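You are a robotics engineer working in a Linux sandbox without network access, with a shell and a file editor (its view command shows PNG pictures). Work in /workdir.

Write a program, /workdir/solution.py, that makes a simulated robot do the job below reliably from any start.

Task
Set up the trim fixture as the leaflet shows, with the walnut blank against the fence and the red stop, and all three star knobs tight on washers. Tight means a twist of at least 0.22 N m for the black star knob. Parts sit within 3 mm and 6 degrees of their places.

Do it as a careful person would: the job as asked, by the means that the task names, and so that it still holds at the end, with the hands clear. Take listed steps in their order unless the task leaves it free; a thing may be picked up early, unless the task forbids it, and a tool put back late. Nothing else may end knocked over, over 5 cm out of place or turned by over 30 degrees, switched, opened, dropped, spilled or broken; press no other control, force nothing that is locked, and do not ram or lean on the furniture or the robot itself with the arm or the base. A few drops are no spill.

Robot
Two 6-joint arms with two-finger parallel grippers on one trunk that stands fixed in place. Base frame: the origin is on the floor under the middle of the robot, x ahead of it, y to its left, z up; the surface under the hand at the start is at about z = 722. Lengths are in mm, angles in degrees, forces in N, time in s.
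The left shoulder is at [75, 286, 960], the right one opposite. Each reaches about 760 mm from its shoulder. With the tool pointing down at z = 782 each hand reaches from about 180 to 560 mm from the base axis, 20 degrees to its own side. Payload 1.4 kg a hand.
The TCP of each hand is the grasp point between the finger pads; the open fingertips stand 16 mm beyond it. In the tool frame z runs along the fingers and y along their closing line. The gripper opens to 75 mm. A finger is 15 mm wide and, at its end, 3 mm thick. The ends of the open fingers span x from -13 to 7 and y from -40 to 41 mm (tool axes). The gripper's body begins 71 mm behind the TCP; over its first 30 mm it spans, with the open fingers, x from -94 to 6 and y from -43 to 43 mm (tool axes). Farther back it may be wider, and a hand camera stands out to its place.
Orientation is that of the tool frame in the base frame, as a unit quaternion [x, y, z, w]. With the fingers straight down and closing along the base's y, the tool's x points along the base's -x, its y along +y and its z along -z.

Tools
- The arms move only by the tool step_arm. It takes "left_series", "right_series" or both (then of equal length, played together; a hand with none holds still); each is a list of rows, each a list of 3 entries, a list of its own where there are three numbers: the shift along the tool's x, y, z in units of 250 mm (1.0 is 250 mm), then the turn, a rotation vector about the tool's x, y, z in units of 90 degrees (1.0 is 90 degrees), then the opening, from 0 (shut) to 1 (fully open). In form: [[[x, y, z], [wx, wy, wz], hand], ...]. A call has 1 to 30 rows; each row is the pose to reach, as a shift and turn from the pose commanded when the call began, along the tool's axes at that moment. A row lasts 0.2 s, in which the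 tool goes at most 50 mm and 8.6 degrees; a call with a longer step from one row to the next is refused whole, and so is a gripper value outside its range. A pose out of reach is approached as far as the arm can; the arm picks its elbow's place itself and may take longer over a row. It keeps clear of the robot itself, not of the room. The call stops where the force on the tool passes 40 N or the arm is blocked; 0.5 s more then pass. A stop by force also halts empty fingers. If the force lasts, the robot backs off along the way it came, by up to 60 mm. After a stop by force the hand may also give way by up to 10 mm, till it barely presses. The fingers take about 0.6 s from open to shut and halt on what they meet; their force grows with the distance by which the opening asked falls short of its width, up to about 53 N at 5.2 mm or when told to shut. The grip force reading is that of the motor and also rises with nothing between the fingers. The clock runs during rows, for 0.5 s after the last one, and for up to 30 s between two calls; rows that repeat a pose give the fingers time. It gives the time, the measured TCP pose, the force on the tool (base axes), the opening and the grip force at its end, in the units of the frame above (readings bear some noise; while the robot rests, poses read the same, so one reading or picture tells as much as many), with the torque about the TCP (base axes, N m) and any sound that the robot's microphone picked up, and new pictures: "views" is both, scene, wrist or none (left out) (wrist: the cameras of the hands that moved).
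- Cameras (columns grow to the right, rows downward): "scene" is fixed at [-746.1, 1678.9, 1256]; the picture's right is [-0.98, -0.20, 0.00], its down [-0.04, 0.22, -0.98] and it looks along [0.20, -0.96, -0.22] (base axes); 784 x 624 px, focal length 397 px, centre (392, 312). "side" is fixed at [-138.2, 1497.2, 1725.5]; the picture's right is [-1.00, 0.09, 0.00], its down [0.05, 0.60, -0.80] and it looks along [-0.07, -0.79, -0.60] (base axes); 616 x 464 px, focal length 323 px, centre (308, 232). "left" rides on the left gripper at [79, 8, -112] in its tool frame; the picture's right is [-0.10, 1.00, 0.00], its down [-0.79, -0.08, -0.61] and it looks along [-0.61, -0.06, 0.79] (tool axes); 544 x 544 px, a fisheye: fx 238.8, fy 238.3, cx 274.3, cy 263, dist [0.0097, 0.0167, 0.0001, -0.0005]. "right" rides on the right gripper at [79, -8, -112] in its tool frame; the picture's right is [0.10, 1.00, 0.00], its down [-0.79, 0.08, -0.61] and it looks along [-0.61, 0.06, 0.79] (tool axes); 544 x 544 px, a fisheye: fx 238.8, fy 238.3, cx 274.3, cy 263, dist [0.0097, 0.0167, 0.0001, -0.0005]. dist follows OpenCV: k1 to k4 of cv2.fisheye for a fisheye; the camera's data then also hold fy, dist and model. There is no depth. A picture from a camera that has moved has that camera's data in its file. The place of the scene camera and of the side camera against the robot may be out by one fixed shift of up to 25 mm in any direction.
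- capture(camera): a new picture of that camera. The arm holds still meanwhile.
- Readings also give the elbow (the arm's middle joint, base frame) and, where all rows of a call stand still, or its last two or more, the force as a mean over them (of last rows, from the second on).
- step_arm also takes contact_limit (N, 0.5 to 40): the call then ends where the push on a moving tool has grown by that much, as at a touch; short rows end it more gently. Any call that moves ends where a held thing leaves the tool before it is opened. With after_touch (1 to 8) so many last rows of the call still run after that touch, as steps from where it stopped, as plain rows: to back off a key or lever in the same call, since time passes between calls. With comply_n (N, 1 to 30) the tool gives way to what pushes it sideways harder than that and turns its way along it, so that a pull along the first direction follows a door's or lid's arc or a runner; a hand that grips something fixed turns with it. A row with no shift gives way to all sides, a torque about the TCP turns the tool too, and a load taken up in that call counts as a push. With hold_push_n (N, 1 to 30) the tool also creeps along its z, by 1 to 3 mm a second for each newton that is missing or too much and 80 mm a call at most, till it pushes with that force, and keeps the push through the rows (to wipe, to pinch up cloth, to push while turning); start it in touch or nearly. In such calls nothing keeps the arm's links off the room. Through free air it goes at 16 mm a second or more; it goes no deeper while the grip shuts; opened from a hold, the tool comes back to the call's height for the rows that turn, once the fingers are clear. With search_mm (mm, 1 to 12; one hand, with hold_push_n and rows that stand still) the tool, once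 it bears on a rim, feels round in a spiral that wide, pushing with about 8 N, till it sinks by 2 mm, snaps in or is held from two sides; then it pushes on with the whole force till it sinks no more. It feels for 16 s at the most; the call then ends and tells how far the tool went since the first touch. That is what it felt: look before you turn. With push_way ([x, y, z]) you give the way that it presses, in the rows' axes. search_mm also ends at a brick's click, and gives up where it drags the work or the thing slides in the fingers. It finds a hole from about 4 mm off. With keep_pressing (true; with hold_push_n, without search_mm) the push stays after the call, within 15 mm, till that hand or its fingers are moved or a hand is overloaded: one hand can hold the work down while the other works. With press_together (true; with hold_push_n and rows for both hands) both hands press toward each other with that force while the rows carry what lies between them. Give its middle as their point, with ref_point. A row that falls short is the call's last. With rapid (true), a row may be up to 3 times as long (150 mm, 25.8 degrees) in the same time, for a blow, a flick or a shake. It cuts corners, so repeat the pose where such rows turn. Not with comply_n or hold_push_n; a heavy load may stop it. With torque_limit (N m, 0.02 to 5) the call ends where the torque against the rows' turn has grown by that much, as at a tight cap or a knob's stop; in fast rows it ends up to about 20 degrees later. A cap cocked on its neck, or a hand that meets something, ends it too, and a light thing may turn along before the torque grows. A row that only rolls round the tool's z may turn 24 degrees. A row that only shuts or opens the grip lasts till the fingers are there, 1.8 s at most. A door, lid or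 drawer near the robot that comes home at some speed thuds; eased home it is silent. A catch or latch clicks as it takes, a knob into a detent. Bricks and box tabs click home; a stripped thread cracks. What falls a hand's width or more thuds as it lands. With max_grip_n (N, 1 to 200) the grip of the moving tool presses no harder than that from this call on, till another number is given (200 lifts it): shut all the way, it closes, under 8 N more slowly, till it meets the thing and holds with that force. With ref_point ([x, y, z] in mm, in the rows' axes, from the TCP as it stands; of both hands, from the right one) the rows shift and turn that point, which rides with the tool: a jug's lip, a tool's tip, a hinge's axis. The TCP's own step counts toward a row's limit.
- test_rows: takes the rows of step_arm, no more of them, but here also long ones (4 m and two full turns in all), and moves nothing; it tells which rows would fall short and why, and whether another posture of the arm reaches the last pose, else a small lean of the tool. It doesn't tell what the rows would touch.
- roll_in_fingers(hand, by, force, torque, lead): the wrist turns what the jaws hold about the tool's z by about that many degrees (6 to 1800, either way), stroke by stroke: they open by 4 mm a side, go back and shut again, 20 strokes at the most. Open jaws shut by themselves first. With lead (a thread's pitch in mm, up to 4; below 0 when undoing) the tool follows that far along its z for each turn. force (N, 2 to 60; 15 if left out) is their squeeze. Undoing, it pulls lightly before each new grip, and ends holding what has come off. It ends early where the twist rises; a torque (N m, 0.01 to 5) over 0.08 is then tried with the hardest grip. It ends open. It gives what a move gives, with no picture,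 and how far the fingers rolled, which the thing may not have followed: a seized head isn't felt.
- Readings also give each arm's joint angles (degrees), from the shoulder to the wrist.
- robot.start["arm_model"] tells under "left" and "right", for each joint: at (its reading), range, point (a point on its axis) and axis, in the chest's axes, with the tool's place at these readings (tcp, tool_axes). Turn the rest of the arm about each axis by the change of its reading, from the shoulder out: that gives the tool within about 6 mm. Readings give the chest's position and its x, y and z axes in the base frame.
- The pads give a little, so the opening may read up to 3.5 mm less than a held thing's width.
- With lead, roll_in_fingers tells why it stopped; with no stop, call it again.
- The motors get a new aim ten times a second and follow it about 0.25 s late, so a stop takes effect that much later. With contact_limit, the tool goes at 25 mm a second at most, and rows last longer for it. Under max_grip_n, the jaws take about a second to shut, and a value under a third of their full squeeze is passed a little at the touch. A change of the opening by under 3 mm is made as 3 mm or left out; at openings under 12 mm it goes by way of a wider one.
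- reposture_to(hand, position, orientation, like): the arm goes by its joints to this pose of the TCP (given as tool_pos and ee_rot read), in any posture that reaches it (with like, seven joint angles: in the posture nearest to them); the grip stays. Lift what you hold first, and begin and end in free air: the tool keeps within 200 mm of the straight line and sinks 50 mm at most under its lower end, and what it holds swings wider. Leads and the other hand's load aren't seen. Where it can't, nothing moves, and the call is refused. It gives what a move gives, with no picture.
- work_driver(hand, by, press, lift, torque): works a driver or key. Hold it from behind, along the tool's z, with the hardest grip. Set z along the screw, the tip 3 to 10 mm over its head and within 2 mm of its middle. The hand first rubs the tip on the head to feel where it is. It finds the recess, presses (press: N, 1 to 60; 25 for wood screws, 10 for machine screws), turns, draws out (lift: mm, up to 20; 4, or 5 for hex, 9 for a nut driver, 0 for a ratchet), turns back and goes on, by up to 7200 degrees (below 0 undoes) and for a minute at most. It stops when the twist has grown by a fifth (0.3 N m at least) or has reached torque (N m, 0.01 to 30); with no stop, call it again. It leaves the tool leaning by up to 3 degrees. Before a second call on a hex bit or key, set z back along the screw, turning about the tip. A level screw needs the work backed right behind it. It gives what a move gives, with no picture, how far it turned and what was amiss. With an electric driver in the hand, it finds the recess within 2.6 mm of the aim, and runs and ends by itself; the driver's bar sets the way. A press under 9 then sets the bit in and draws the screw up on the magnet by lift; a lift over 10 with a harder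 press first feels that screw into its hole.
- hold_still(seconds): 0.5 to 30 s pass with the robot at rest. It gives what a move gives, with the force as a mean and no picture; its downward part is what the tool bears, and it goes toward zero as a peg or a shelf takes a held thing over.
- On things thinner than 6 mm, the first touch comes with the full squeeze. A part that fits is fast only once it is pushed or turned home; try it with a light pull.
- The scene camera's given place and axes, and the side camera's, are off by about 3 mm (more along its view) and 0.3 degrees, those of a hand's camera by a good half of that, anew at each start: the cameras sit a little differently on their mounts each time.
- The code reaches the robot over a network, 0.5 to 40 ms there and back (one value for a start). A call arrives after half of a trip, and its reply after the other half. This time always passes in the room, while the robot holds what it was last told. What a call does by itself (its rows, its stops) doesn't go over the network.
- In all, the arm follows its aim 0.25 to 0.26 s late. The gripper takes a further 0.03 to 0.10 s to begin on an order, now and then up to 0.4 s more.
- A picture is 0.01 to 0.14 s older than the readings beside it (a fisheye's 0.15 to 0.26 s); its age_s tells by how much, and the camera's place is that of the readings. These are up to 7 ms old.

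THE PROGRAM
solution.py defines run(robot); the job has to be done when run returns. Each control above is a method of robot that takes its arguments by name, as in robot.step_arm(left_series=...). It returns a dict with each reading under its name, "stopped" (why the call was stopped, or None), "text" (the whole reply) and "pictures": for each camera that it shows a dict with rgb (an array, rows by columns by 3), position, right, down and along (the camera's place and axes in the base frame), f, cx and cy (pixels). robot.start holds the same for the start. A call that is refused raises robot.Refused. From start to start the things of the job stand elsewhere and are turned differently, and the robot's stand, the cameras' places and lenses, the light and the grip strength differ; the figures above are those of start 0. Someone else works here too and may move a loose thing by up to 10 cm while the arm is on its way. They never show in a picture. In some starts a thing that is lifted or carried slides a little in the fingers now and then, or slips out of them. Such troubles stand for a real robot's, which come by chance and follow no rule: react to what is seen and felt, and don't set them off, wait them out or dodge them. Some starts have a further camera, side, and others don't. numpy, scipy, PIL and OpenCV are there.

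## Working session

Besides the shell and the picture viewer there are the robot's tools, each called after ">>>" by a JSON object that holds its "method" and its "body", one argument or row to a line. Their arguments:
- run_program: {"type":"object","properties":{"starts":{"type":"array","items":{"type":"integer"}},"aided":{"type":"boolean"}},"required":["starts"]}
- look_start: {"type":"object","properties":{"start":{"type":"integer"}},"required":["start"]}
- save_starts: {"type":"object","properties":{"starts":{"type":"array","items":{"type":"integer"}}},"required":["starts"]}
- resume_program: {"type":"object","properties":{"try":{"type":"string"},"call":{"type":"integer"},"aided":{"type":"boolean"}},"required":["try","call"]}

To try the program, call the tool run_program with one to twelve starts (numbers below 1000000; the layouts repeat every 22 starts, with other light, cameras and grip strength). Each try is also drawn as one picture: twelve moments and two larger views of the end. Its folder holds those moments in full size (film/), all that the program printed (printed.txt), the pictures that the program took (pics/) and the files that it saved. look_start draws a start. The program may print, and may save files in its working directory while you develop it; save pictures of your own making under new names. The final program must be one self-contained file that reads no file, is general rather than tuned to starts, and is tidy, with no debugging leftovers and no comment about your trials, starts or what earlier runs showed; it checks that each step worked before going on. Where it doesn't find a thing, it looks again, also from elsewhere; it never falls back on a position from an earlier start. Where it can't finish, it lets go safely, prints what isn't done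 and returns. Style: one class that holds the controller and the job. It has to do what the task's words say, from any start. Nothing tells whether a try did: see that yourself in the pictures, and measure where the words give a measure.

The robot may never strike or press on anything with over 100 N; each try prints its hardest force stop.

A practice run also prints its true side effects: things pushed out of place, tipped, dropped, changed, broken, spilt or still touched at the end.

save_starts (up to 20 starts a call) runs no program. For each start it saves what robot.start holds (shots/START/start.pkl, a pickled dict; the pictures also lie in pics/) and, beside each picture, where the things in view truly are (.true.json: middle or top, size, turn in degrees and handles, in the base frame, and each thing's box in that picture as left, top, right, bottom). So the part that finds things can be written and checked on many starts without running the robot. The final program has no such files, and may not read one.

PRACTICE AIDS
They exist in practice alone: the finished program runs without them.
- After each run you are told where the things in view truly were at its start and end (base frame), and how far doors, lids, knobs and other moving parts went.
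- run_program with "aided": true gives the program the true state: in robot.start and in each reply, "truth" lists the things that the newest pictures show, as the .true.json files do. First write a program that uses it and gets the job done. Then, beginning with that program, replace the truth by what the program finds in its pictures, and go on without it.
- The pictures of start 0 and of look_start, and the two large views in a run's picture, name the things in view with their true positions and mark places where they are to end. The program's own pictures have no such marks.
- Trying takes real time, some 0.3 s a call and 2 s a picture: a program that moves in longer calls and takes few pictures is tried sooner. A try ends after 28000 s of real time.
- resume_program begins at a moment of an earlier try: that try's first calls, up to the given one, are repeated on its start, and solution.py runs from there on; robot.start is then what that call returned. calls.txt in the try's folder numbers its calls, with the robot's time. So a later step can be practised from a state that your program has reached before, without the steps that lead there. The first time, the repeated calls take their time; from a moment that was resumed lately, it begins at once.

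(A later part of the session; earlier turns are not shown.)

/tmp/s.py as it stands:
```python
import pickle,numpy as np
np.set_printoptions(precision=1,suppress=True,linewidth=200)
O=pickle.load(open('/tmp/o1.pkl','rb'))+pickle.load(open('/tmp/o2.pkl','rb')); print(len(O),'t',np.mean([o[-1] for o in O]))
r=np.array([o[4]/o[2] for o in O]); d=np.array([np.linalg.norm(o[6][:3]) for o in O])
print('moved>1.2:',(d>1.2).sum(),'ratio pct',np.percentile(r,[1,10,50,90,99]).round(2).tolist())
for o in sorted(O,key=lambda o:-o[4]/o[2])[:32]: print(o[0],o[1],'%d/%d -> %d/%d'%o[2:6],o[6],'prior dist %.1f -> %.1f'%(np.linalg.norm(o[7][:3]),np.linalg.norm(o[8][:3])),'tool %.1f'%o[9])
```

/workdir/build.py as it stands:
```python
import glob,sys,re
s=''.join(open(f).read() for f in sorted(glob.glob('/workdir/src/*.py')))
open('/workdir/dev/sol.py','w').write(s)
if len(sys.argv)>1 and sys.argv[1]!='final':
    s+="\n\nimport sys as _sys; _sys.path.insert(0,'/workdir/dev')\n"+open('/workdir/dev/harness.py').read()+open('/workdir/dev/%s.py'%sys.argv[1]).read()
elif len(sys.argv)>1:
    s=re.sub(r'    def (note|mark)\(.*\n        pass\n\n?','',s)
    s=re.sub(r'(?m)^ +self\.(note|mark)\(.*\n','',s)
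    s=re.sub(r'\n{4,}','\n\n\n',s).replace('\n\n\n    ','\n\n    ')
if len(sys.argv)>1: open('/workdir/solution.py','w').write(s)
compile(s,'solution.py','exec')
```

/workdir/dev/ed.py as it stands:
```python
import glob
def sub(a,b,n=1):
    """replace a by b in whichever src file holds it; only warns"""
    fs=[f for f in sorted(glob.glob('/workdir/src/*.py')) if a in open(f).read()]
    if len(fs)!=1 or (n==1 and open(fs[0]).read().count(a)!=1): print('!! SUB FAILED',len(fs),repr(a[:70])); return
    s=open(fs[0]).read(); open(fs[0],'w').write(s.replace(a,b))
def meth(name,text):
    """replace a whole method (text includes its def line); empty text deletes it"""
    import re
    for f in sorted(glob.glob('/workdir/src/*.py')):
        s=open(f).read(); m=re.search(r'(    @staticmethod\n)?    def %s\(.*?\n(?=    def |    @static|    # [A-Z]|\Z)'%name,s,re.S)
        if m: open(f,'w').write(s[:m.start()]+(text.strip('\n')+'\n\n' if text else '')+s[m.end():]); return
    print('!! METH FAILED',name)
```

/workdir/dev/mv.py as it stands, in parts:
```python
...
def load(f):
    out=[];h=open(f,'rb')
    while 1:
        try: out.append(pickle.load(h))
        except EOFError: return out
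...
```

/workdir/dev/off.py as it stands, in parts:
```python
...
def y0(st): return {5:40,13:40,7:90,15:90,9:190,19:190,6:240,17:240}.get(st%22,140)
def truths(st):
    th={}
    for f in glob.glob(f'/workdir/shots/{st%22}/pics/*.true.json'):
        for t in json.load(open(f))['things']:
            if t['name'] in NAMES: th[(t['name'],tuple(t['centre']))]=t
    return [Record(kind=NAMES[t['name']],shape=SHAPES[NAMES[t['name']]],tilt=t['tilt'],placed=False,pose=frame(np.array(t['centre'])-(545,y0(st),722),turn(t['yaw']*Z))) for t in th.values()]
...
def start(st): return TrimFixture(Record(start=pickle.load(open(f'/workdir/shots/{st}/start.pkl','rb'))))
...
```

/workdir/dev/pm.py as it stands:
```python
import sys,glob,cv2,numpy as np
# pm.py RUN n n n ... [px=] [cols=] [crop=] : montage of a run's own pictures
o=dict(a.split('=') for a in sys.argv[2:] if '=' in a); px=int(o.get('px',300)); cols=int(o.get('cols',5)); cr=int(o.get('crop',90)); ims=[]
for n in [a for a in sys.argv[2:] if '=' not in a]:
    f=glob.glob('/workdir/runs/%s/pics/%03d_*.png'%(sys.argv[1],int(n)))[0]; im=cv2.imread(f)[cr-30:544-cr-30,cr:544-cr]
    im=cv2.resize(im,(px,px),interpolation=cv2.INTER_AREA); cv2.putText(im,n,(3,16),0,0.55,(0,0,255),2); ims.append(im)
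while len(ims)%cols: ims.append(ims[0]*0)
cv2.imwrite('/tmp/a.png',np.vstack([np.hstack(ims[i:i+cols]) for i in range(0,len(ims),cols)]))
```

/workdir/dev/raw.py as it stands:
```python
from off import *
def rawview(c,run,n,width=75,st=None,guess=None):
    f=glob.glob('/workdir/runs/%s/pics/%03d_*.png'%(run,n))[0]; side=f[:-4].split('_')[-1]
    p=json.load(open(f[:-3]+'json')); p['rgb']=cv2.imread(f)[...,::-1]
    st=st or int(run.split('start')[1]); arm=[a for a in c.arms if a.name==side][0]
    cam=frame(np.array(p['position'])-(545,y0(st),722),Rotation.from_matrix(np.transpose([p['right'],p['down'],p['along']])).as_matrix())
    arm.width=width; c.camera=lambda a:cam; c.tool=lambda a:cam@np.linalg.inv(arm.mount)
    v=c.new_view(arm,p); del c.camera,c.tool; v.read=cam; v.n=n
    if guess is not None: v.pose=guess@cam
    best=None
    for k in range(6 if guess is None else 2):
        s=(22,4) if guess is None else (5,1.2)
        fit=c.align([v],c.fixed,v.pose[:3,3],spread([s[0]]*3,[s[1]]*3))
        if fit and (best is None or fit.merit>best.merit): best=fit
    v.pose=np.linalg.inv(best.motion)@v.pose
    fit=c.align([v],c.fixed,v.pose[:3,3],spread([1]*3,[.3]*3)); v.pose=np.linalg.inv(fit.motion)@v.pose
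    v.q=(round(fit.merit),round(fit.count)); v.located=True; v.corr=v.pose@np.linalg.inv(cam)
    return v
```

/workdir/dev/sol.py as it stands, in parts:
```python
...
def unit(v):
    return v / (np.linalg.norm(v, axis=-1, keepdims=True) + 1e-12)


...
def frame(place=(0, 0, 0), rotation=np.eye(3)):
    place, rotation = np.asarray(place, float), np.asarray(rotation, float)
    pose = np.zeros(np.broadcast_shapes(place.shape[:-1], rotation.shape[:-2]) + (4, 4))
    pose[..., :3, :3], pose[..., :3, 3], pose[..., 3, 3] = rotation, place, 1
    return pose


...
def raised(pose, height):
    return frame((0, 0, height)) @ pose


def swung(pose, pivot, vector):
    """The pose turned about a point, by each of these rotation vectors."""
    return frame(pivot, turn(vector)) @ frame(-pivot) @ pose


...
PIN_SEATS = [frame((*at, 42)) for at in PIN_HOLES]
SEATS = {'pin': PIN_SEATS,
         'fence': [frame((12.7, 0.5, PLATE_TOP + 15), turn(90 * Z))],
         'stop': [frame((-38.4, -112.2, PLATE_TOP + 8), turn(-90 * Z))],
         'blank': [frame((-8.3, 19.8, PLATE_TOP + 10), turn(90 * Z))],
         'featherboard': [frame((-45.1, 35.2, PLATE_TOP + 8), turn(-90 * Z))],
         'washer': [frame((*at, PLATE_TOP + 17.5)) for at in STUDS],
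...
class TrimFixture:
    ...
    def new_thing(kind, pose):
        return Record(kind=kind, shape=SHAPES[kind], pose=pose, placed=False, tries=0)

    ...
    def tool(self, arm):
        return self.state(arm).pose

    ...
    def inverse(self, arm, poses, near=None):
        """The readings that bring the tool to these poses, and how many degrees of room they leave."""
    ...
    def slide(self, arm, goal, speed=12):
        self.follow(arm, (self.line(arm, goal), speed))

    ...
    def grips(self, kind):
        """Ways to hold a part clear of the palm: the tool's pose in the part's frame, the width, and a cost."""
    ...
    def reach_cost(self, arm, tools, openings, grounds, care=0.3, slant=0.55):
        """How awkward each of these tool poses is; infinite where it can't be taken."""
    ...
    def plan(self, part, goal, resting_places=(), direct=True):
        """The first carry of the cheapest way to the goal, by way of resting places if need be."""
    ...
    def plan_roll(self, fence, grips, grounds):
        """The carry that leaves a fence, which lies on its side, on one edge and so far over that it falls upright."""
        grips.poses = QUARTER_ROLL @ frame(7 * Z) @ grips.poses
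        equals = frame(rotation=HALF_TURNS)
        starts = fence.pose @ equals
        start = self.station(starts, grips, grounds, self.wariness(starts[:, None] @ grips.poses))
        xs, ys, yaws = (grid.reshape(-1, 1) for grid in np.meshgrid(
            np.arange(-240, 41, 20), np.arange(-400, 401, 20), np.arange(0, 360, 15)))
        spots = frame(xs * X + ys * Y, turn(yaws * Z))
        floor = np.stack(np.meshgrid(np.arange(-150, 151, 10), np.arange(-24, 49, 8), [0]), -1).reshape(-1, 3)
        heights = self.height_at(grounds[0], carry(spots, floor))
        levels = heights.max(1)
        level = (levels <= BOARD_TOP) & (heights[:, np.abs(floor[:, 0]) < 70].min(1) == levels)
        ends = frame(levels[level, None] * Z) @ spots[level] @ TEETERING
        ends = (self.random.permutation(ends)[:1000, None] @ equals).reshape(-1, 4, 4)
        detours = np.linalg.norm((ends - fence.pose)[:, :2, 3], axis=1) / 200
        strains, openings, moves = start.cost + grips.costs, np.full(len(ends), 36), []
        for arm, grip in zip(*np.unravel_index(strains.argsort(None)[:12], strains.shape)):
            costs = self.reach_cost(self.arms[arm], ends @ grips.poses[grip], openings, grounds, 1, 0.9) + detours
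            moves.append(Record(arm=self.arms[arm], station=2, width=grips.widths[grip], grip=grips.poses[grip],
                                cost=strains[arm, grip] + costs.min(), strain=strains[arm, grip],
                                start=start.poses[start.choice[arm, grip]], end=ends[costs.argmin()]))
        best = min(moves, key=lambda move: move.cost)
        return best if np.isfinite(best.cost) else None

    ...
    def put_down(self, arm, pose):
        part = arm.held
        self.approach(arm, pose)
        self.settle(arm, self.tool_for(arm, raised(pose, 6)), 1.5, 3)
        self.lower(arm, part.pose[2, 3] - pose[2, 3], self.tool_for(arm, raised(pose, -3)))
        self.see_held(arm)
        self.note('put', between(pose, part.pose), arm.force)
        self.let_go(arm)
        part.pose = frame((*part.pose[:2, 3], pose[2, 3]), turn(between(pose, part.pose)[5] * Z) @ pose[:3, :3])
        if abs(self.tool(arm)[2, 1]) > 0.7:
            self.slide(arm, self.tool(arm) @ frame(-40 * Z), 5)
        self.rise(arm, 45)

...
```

```bash
cd /workdir && grep -v "^[0-9]*   refine" runs/041_start2006/log.txt | cut -c1-230 | tail -50; ls runs/041_start2006/pics | grep png | tr '\n' ' '
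```

```text
42 PLAN fence left 10.49 1.24 2
44   view 12 l 178/344 [ 2.4  0.2  0.  -0.1  0.2  0. ]
44 hover fence 0.41
44    hover-truth [-66.5 230.8  27.1] None
48 gripped 29.9 [-0.  -0.   0.8  0.  -0.1 -0. ]
49   view 13 l 142/312 [ 0.3  0.3  0.2 -0.1  0.2  0. ]
52   view 14 l 101/162 [ 0.9 -2.4 -1.6 -0.2  0.1  0. ]
56   view 15 l 87/148 [-0.   1.5  0.3  0.  -0.   0.2]
56 put [-0.3  1.7  1.3  0.1  0.   0. ] [-1.1  0.7 -0.4]
61   view 16 l 239/465 [ 0.  -0.2  0.1  0.1  0.1 -0. ]
63   view 17 l 143/300 [-0.8  0.6  0.1 -0.1 -0.2  0. ]
63 fetch fence [-80.3 221.7  25. ] [(np.float64(0.5), [-79.7, 242.9, 27.0])]
63 PLAN fence left 12.21 3.06 2
65   view 18 l 192/351 [ 0.7 -0.1  0.9 -0.   0.2 -0.1]
65 hover fence 0.5
65    hover-truth [-78.8 243.1  27. ] None
68 gripped 29.9 [ 0.9  0.2  0.1 -0.5  0.1  0.2]
69   view 19 l 171/317 [-0.6  0.1  0.5 -0.1  0.1  0.1]
72   view 20 l 106/198 [-0.1 -0.4 -0.3  0.1 -0.   0.2]
76   view 21 l 73/191 [-0.3 -0.2 -0.1 -0.1 -0.   0. ]
76 put [-0.1 -0.8 -0.  -0.6  0.1  0.2] [-0.3 -0.1 -1.4]
81   view 22 l 258/459 [ 0.1  0.6 -0.1 -0.1  0.   0. ]
83   view 23 l 146/322 [-0.2  0.   0.   0.  -0.1  0. ]
83 fetch fence [-100.1  199.2   25. ] [(np.float64(0.36), [-100.8, 212.4, 27.1])]
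83 PLAN fence left 4.09 0.15 1
85   view 24 l 201/365 [ 1.4  0.4 -0.3 -0.  -0.   0.1]
85 hover fence 0.46
85    hover-truth [-100.8  212.4   27. ] None
87 gripped 29.6 [ 0.6 -0.3  0.2  0.1 -0.2 -0.1]
88   view 25 l 154/313 [ 0.5  0.5  0.3 -0.1  0.1 -0. ]
89 lean 0.0 2
91   view 26 l 180/247 [-1.2  0.  -1.5  0.5 -0.   0.2]
93   view 27 l 186/252 [-0.1  0.6 -0.3  0.1 -0.1  0.1]
93 line 0 [ 1.9 -2.5  0.  -0.3  0.2 -0. ] 5.18
98   view 28 l 187/253 [-0.1 -0.  -0.1 -0.  -0.   0. ]
98 line 1 [-1.6  0.2  0.   0.6  1.   0. ] 6.06
103   view 29 l 184/253 [-0.3  0.2  0.1  0.   0.  -0. ]
103 line 2 [ 0.5 -0.5  0.   0.4  0.6 -0. ] 5.82
107   view 30 l 188/253 [-0.1  0.1  0.1 -0.   0.   0. ]
107 line 3 [-0.  -0.3  0.   0.5  0.7 -0. ] 5.83
109 sunk [ 0.2  0.3 20.1 -0.1  0.  -0. ] [ 2.1 -1.  -1.2]
110 sunk [ 0.5  0.6 14.1 -0.1 -0.1 -0. ] [-1.6  0.1 -1.2]
111 sunk [-0.2 -0.   5.3 -0.2 -0.2 -0.1] [-3.7  0.7 -1.8]
112 sunk [ 0.1 -0.7  1.3 -0.2 -0.1 -0.1] [ 1.8 -0.4 -1.3]
113   view 31 l 162/234 [ 0.4  1.  -0.4  0.1  0.   0.1]
113 entered [  0.4   0.7 -34.9  -0.1  -0.1  -0.1] [ 2.4 -0.9 -1.1]
116   view 32 l 202/310 [ 0.2 -0.3  0.5 -0.1  0.1  0.1]
116 SEAT fence 0.68 [ 0.3  0.1 -0.3  0.1  0.4 -0. ]
116    seat-truth 1 [13.   0.6 43.6] None
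116 END t=605 real=241 cpu=46
201_left.png 213_left.png 214_right.png 216_left.png 218_left.png 220_left.png 223_left.png 225_left.png 228_right.png 230_right.png 232_right.png 235_right.png 237_right.png 245_left.png 247_left.png 250_left.png 255_left.png 258_left.png 262_left.png 268_left.png 270_left.png 272_left.png 276_left.png 280_left.png 284_left.png 289_left.png 292_left.png 294_left.png 297_left.png 300_left.png 302_left.png 308_left.png 313_left.png 317_left.png 323_left.png 327_left.png 
```

```bash
cd /workdir && python3 dev/pm.py 041_start2006 245 250 255 258 262 268 270 272 276 280 284 289 292 294 297 327 px=300 cols=6 crop=40
```

```text
(no output)
```

View /tmp/a.png

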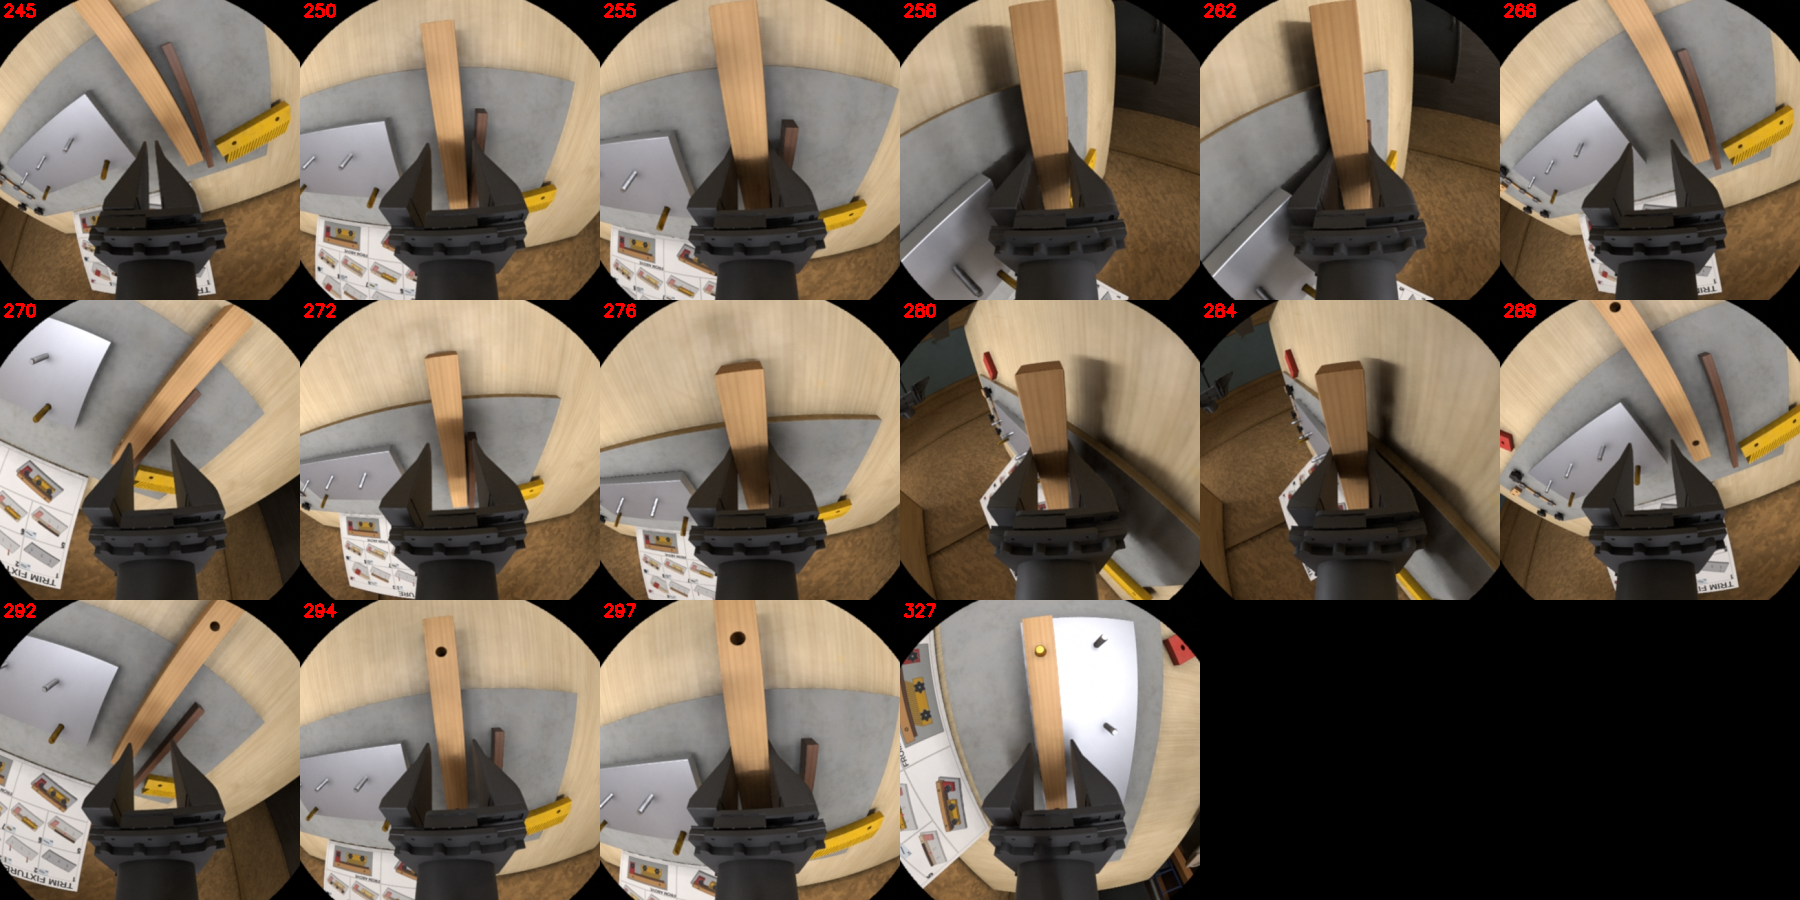

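```bash
cd /workdir && export OMP_NUM_THREADS=1 OPENBLAS_NUM_THREADS=1 && cat > /tmp/e.py <<'E'
from ed import *
sub("""def swung(pose, pivot, vector):""",'''def backed(tool):
    """A slanted tool's pose drawn back level, so that its lower finger comes out from under what it held."""
    return frame(4 * Z - 38 * unit(tool[..., :3, 1] * tool[..., 2:3, 1] * (1, 1, 0))) @ tool


def swung(pose, pivot, vector):''')
sub("""self.slide(arm, self.tool(arm) @ frame(-40 * Z), 5)""","""self.slide(arm, backed(self.tool(arm)), 5)""")
sub("""            costs = self.reach_cost(self.arms[arm], ends @ grips.poses[grip], openings, grounds, 1, 0.9) + detours
""","""            tools = ends @ grips.poses[grip]
            costs = detours + np.maximum(*(self.reach_cost(self.arms[arm], poses, openings, grounds, 1, 0.9)
                                           for poses in (tools, backed(tools))))
""")
E
PYTHONPATH=dev python3 /tmp/e.py && python3 build.py e9 && cat > dev/t74.py <<'E'
from raw import *
for st,n in ((2006,185),(2006,224),(2022,185),(2022,628)):
    c=start(st%22); c.retries=0
    for a in c.arms: a.stand=frame((-545,-y0(st),-722))
    T=truths(st)
    c.parts=[t for t in T if t.kind in('blank','featherboard','knob','washer')]+[c.new_thing('pin',s) for s in PIN_SEATS]
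    p=c.new_thing('fence',pickle.load(open('/tmp/f_%d_%d.pkl'%(st,n),'rb'))); c.parts+=[p]; t=time.time(); m=c.plan(p,raised(SEATS['fence'][0],38)); a=m.arm
    T=m.end@m.grip
    print(a.name,'cost %.1f strain %.1f'%(m.cost,m.strain),'end',m.end[:3,3],m.end[:3,0]*100,'z',T[:3,2]*100,'back',(backed(T)-T)[:3,3],'q1',c.inverse(a,T)[0],'%.1fs'%(time.time()-t))
E
cd dev && python3 t74.py
```

```text
left cost 11.1 strain 1.2 end [-100.   220.    32.5] [100.  -0.   0.] z [  8.7  86.3 -49.8] back [  0. -38.   4.] q1 [ 13.7  59.3  89.2  45.  149.2  18.6] 1.1s
left cost 11.0 strain 1.1 end [-100.   220.    32.5] [100.  -0.   0.] z [  8.7  86.3 -49.8] back [  0. -38.   4.] q1 [ 13.2  61.5  84.2  47.1 149.3  17.6] 0.9s
left cost 11.9 strain 0.5 end [-200.   400.    20.5] [70.7 70.7  0. ] z [ 77.5 -40.8 -48.3] back [-26.9  26.9   4. ] q1 [-64.8  54.5 103.8  26.4  29.  -13.9] 0.8s
left cost 11.8 strain 1.8 end [-200.   400.    20.5] [-50.  -86.6   0. ] z [ 75.  -43.3 -50. ] back [-32.9  19.    4. ] q1 [-64.5  52.4 110.5  24.9  30.3  -9. ] 1.0s
```

>>> {"method": "resume_program", "body": {
  "try": "039_start2022",
  "call": 154
}}

```text
start 2022: the program ran to its end; ended at 504 s after 92 calls; force stops 0; side effects: none; picture: runs/042_start2022/film.png
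truly, at the start (base frame, mm): brass dowel pin middle [460.0, -183.0, 759.0], turned -90.0 degrees; brass dowel pin middle [460.0, -227.0, 759.0], turned -90.0 degrees; beech fence bar middle [545.0, 345.0, 749.0], turned 0.0 degrees; red stop block middle [637.0, -48.0, 742.0], turned 52.0 degrees; walnut edging blank middle [502.0, 387.0, 744.0], turned 176.0 degrees; yellow featherboard middle [547.0, 548.0, 741.0], turned -59.0 degrees; thick steel washer middle [460.0, -122.0, 743.0], turned -90.0 degrees; thick steel washer middle [515.0, -122.0, 743.0], turned -90.0 degrees; thick steel washer middle [570.0, -122.0, 743.0], turned -90.0 degrees; black star knob middle [394.0, -99.0, 746.0], turned 33.0 degrees; black star knob middle [536.0, -282.0, 739.0], turned 141.0 degrees; black star knob middle [578.0, -195.0, 746.0], turned 68.0 degrees; studded fixture plate middle [510.0, 140.0, 759.0], turned -90.0 degrees; fixture parts board middle [545.0, 140.0, 735.0], turned -90.0 degrees
truly, at the end (base frame, mm): brass dowel pin middle [558.0, 40.0, 764.0], turned -76.0 degrees; beech fence bar middle [558.0, 141.0, 766.0], turned 90.0 degrees; red stop block middle [340.0, 176.0, 730.0], turned 151.0 degrees; walnut edging blank middle [502.0, 388.0, 744.0], turned 176.0 degrees; yellow featherboard middle [547.0, 548.0, 741.0], turned -59.0 degrees; thick steel washer middle [460.0, -122.0, 743.0], turned -90.0 degrees; thick steel washer middle [515.0, -122.0, 743.0], turned -90.0 degrees; thick steel washer middle [570.0, -122.0, 743.0], turned -90.0 degrees; black star knob middle [394.0, -99.0, 746.0], turned 33.0 degrees; black star knob middle [536.0, -282.0, 739.0], turned 141.0 degrees; black star knob middle [578.0, -195.0, 746.0], turned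 68.0 degrees; studded fixture plate middle [510.0, 140.0, 759.0], turned -90.0 degrees; fixture parts board middle [545.0, 140.0, 735.0], turned -90.0 degrees; trim fixture leaflet middle [820.0, 140.0, 855.0], turned -90.0 degrees
fence done
```

```bash
cd /workdir && grep -v "^[0-9]*   \(refine\|view\| hover\)" runs/042_start2022/log.txt | cut -c1-200 | tail -28 | head -14; python3 build.py final && cp solution.py final_v4.py && cp -r src src_after042 && awk 'length>120' solution.py | wc -l && diff final_v3.py final_v4.py; python3 -m pyflakes solution.py 2>/dev/null
```

```text
32 survey [('fe', np.float64(0.5)), ('st', np.float64(0.61)), ('fe', np.float64(0.51)), ('bl', np.float64(0.52)), ('kn', np.float64(0.45)), ('kn', np.float64(0.42)), ('kn', np.float64(0.38)), ('pi', n
32 [('featherboard', False, array([  2., 409.,  18.]), np.float64(1.0)), ('stop', False, array([-205.,   36.,    8.]), np.float64(1.0)), ('fence', False, array([ 43., 187.,  27.]), np.float64(-0.0)), 
41 fetch fence [ 43.3 187.   25. ] [(np.float64(0.38), [43.2, 186.9, 27.4])]
41 PLAN fence left 11.75 0.4 2
43 hover fence 0.59
45 gripped 29.8 [ 0.4  0.1 -1.1 -0.1 -0.1  0.2]
53 put [ 1.9  0.1  0.4 -0.5 -0.6 -0.2] [-0.3 -0.1 -0.3]
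60 fetch fence [-198.1  380.1   25. ] [(np.float64(0.29), [-204.6, 383.1, 15.2])]
60 PLAN fence left 4.31 0.24 1
62 hover fence 0.27
65 gripped 29.5 [ 0.9  0.1 -0.2  0.4  0.  -0.1]
67 lean 0.0 2
71 line 0 [ 2.2 -1.   0.  -0.3 -0.4 -0. ] 3.25
76 line 1 [ 1.9 -0.9  0.  -0.4 -0.4 -0.3] 2.33
0
62a63,67
> def backed(tool):
>     """A slanted tool's pose drawn back level, so that its lower finger comes out from under what it held."""
>     return frame(4 * Z - 38 * unit(tool[..., :3, 1] * tool[..., 2:3, 1] * (1, 1, 0))) @ tool
> 
> 
166a172,173
> QUARTER_ROLL = frame(rotation=turn(90 * X))
> TEETERING = resting('fence', 30 * X)[0]
918c925
<                 unusual = leaning + (kind == 'fence' and abs(pose[2, 2]) < 0.5) + 2 * sunk
---
>                 unusual = leaning + 2 * sunk
920a928,929
>         if kind == 'fence' and best.likeness:
>             best.pose = self.rolled_to_holes(best.pose, views)
922a932,945
>     def rolled_to_holes(self, pose, views):
>         """The fence's pose with its holes up, unless its top is in plain sight and has no dark spot."""
>         upright = pose if abs(pose[2, 2]) > 0.7 else pose @ QUARTER_ROLL
>         along = np.r_[-124:-75:2, 76:125:2]
>         spots = np.stack(np.meshgrid(along, (0, -10, 10), 15 * np.sign(upright[2, 2]), indexing='ij'), -1)[:, :, 0]
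>         seen, dark = False, False
>         for view in views:
>             pixels = self.project(view, carry(upright, spots))
>             free = self.sample(view.free.astype(np.float32), pixels).min(1) > 0.99
>             red = self.sample(view.image, pixels)[..., 0]
>             seen |= free[np.abs(along) == 100].any()
>             dark |= (free & (red[:, 0] < 0.55 * red[:, 1:].min(1))).any()
>         return upright @ QUARTER_ROLL if seen and not dark else upright
> 
953c976,977
<             places, tries = [last.pose[:3, 3] * (1, 1, 0) + 25 * Z] + places, last.tries
---
>             tries = last.tries
>             places.insert(int(kind == 'pin' and tries > 1), last.pose[:3, 3] * (1, 1, 0) + 25 * Z)
1036c1060
<     def reach_cost(self, arm, tools, openings, grounds, care=0.3):
---
>     def reach_cost(self, arm, tools, openings, grounds, care=0.3, slant=0.55):
1040c1064
<         open_to = ((np.abs(tools[:, 2, 1]) < 0.55) & (tools[:, 2, 2] < -0.55) & (np.hypot(*wrist.T[:2]) < 570)
---
>         open_to = ((np.abs(tools[:, 2, 1]) < slant) & (tools[:, 2, 2] < slant - 1.1) & (np.hypot(*wrist.T[:2]) < 570)
1079a1104,1105
>         if kind == 'fence' and abs(part.pose[2, 2]) < 0.5:
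>             return self.plan_roll(part, grips, grounds)
1119a1146,1172
>     def plan_roll(self, fence, grips, grounds):
>         """The carry that leaves a fence, which lies on its side, on one edge and so far over that it falls upright."""
>         grips.poses = QUARTER_ROLL @ frame(7 * Z) @ grips.poses
>         equals = frame(rotation=HALF_TURNS)
>         starts = fence.pose @ equals
>         start = self.station(starts, grips, grounds, self.wariness(starts[:, None] @ grips.poses))
>         xs, ys, yaws = (grid.reshape(-1, 1) for grid in np.meshgrid(
>             np.arange(-240, 41, 20), np.arange(-400, 401, 20), np.arange(0, 360, 15)))
>         spots = frame(xs * X + ys * Y, turn(yaws * Z))
>         floor = np.stack(np.meshgrid(np.arange(-150, 151, 10), np.arange(-24, 49, 8), [0]), -1).reshape(-1, 3)
>         heights = self.height_at(grounds[0], carry(spots, floor))
>         levels = heights.max(1)
>         level = (levels <= BOARD_TOP) & (heights[:, np.abs(floor[:, 0]) < 70].min(1) == levels)
>         ends = frame(levels[level, None] * Z) @ spots[level] @ TEETERING
>         ends = (self.random.permutation(ends)[:1000, None] @ equals).reshape(-1, 4, 4)
>         detours = np.linalg.norm((ends - fence.pose)[:, :2, 3], axis=1) / 200
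>         strains, openings, moves = start.cost + grips.costs, np.full(len(ends), 36), []
>         for arm, grip in zip(*np.unravel_index(strains.argsort(None)[:12], strains.shape)):
>             tools = ends @ grips.poses[grip]
>             costs = detours + np.maximum(*(self.reach_cost(self.arms[arm], poses, openings, grounds, 1, 0.9)
>                                            for poses in (tools, backed(tools))))
>             moves.append(Record(arm=self.arms[arm], station=2, width=grips.widths[grip], grip=grips.poses[grip],
>                                 cost=strains[arm, grip] + costs.min(), strain=strains[arm, grip],
>                                 start=start.poses[start.choice[arm, grip]], end=ends[costs.argmin()]))
>         best = min(moves, key=lambda move: move.cost)
>         return best if np.isfinite(best.cost) else None
> 
1371a1425,1426
>         if abs(self.tool(arm)[2, 1]) > 0.7:
>             self.slide(arm, backed(self.tool(arm)), 5)
```

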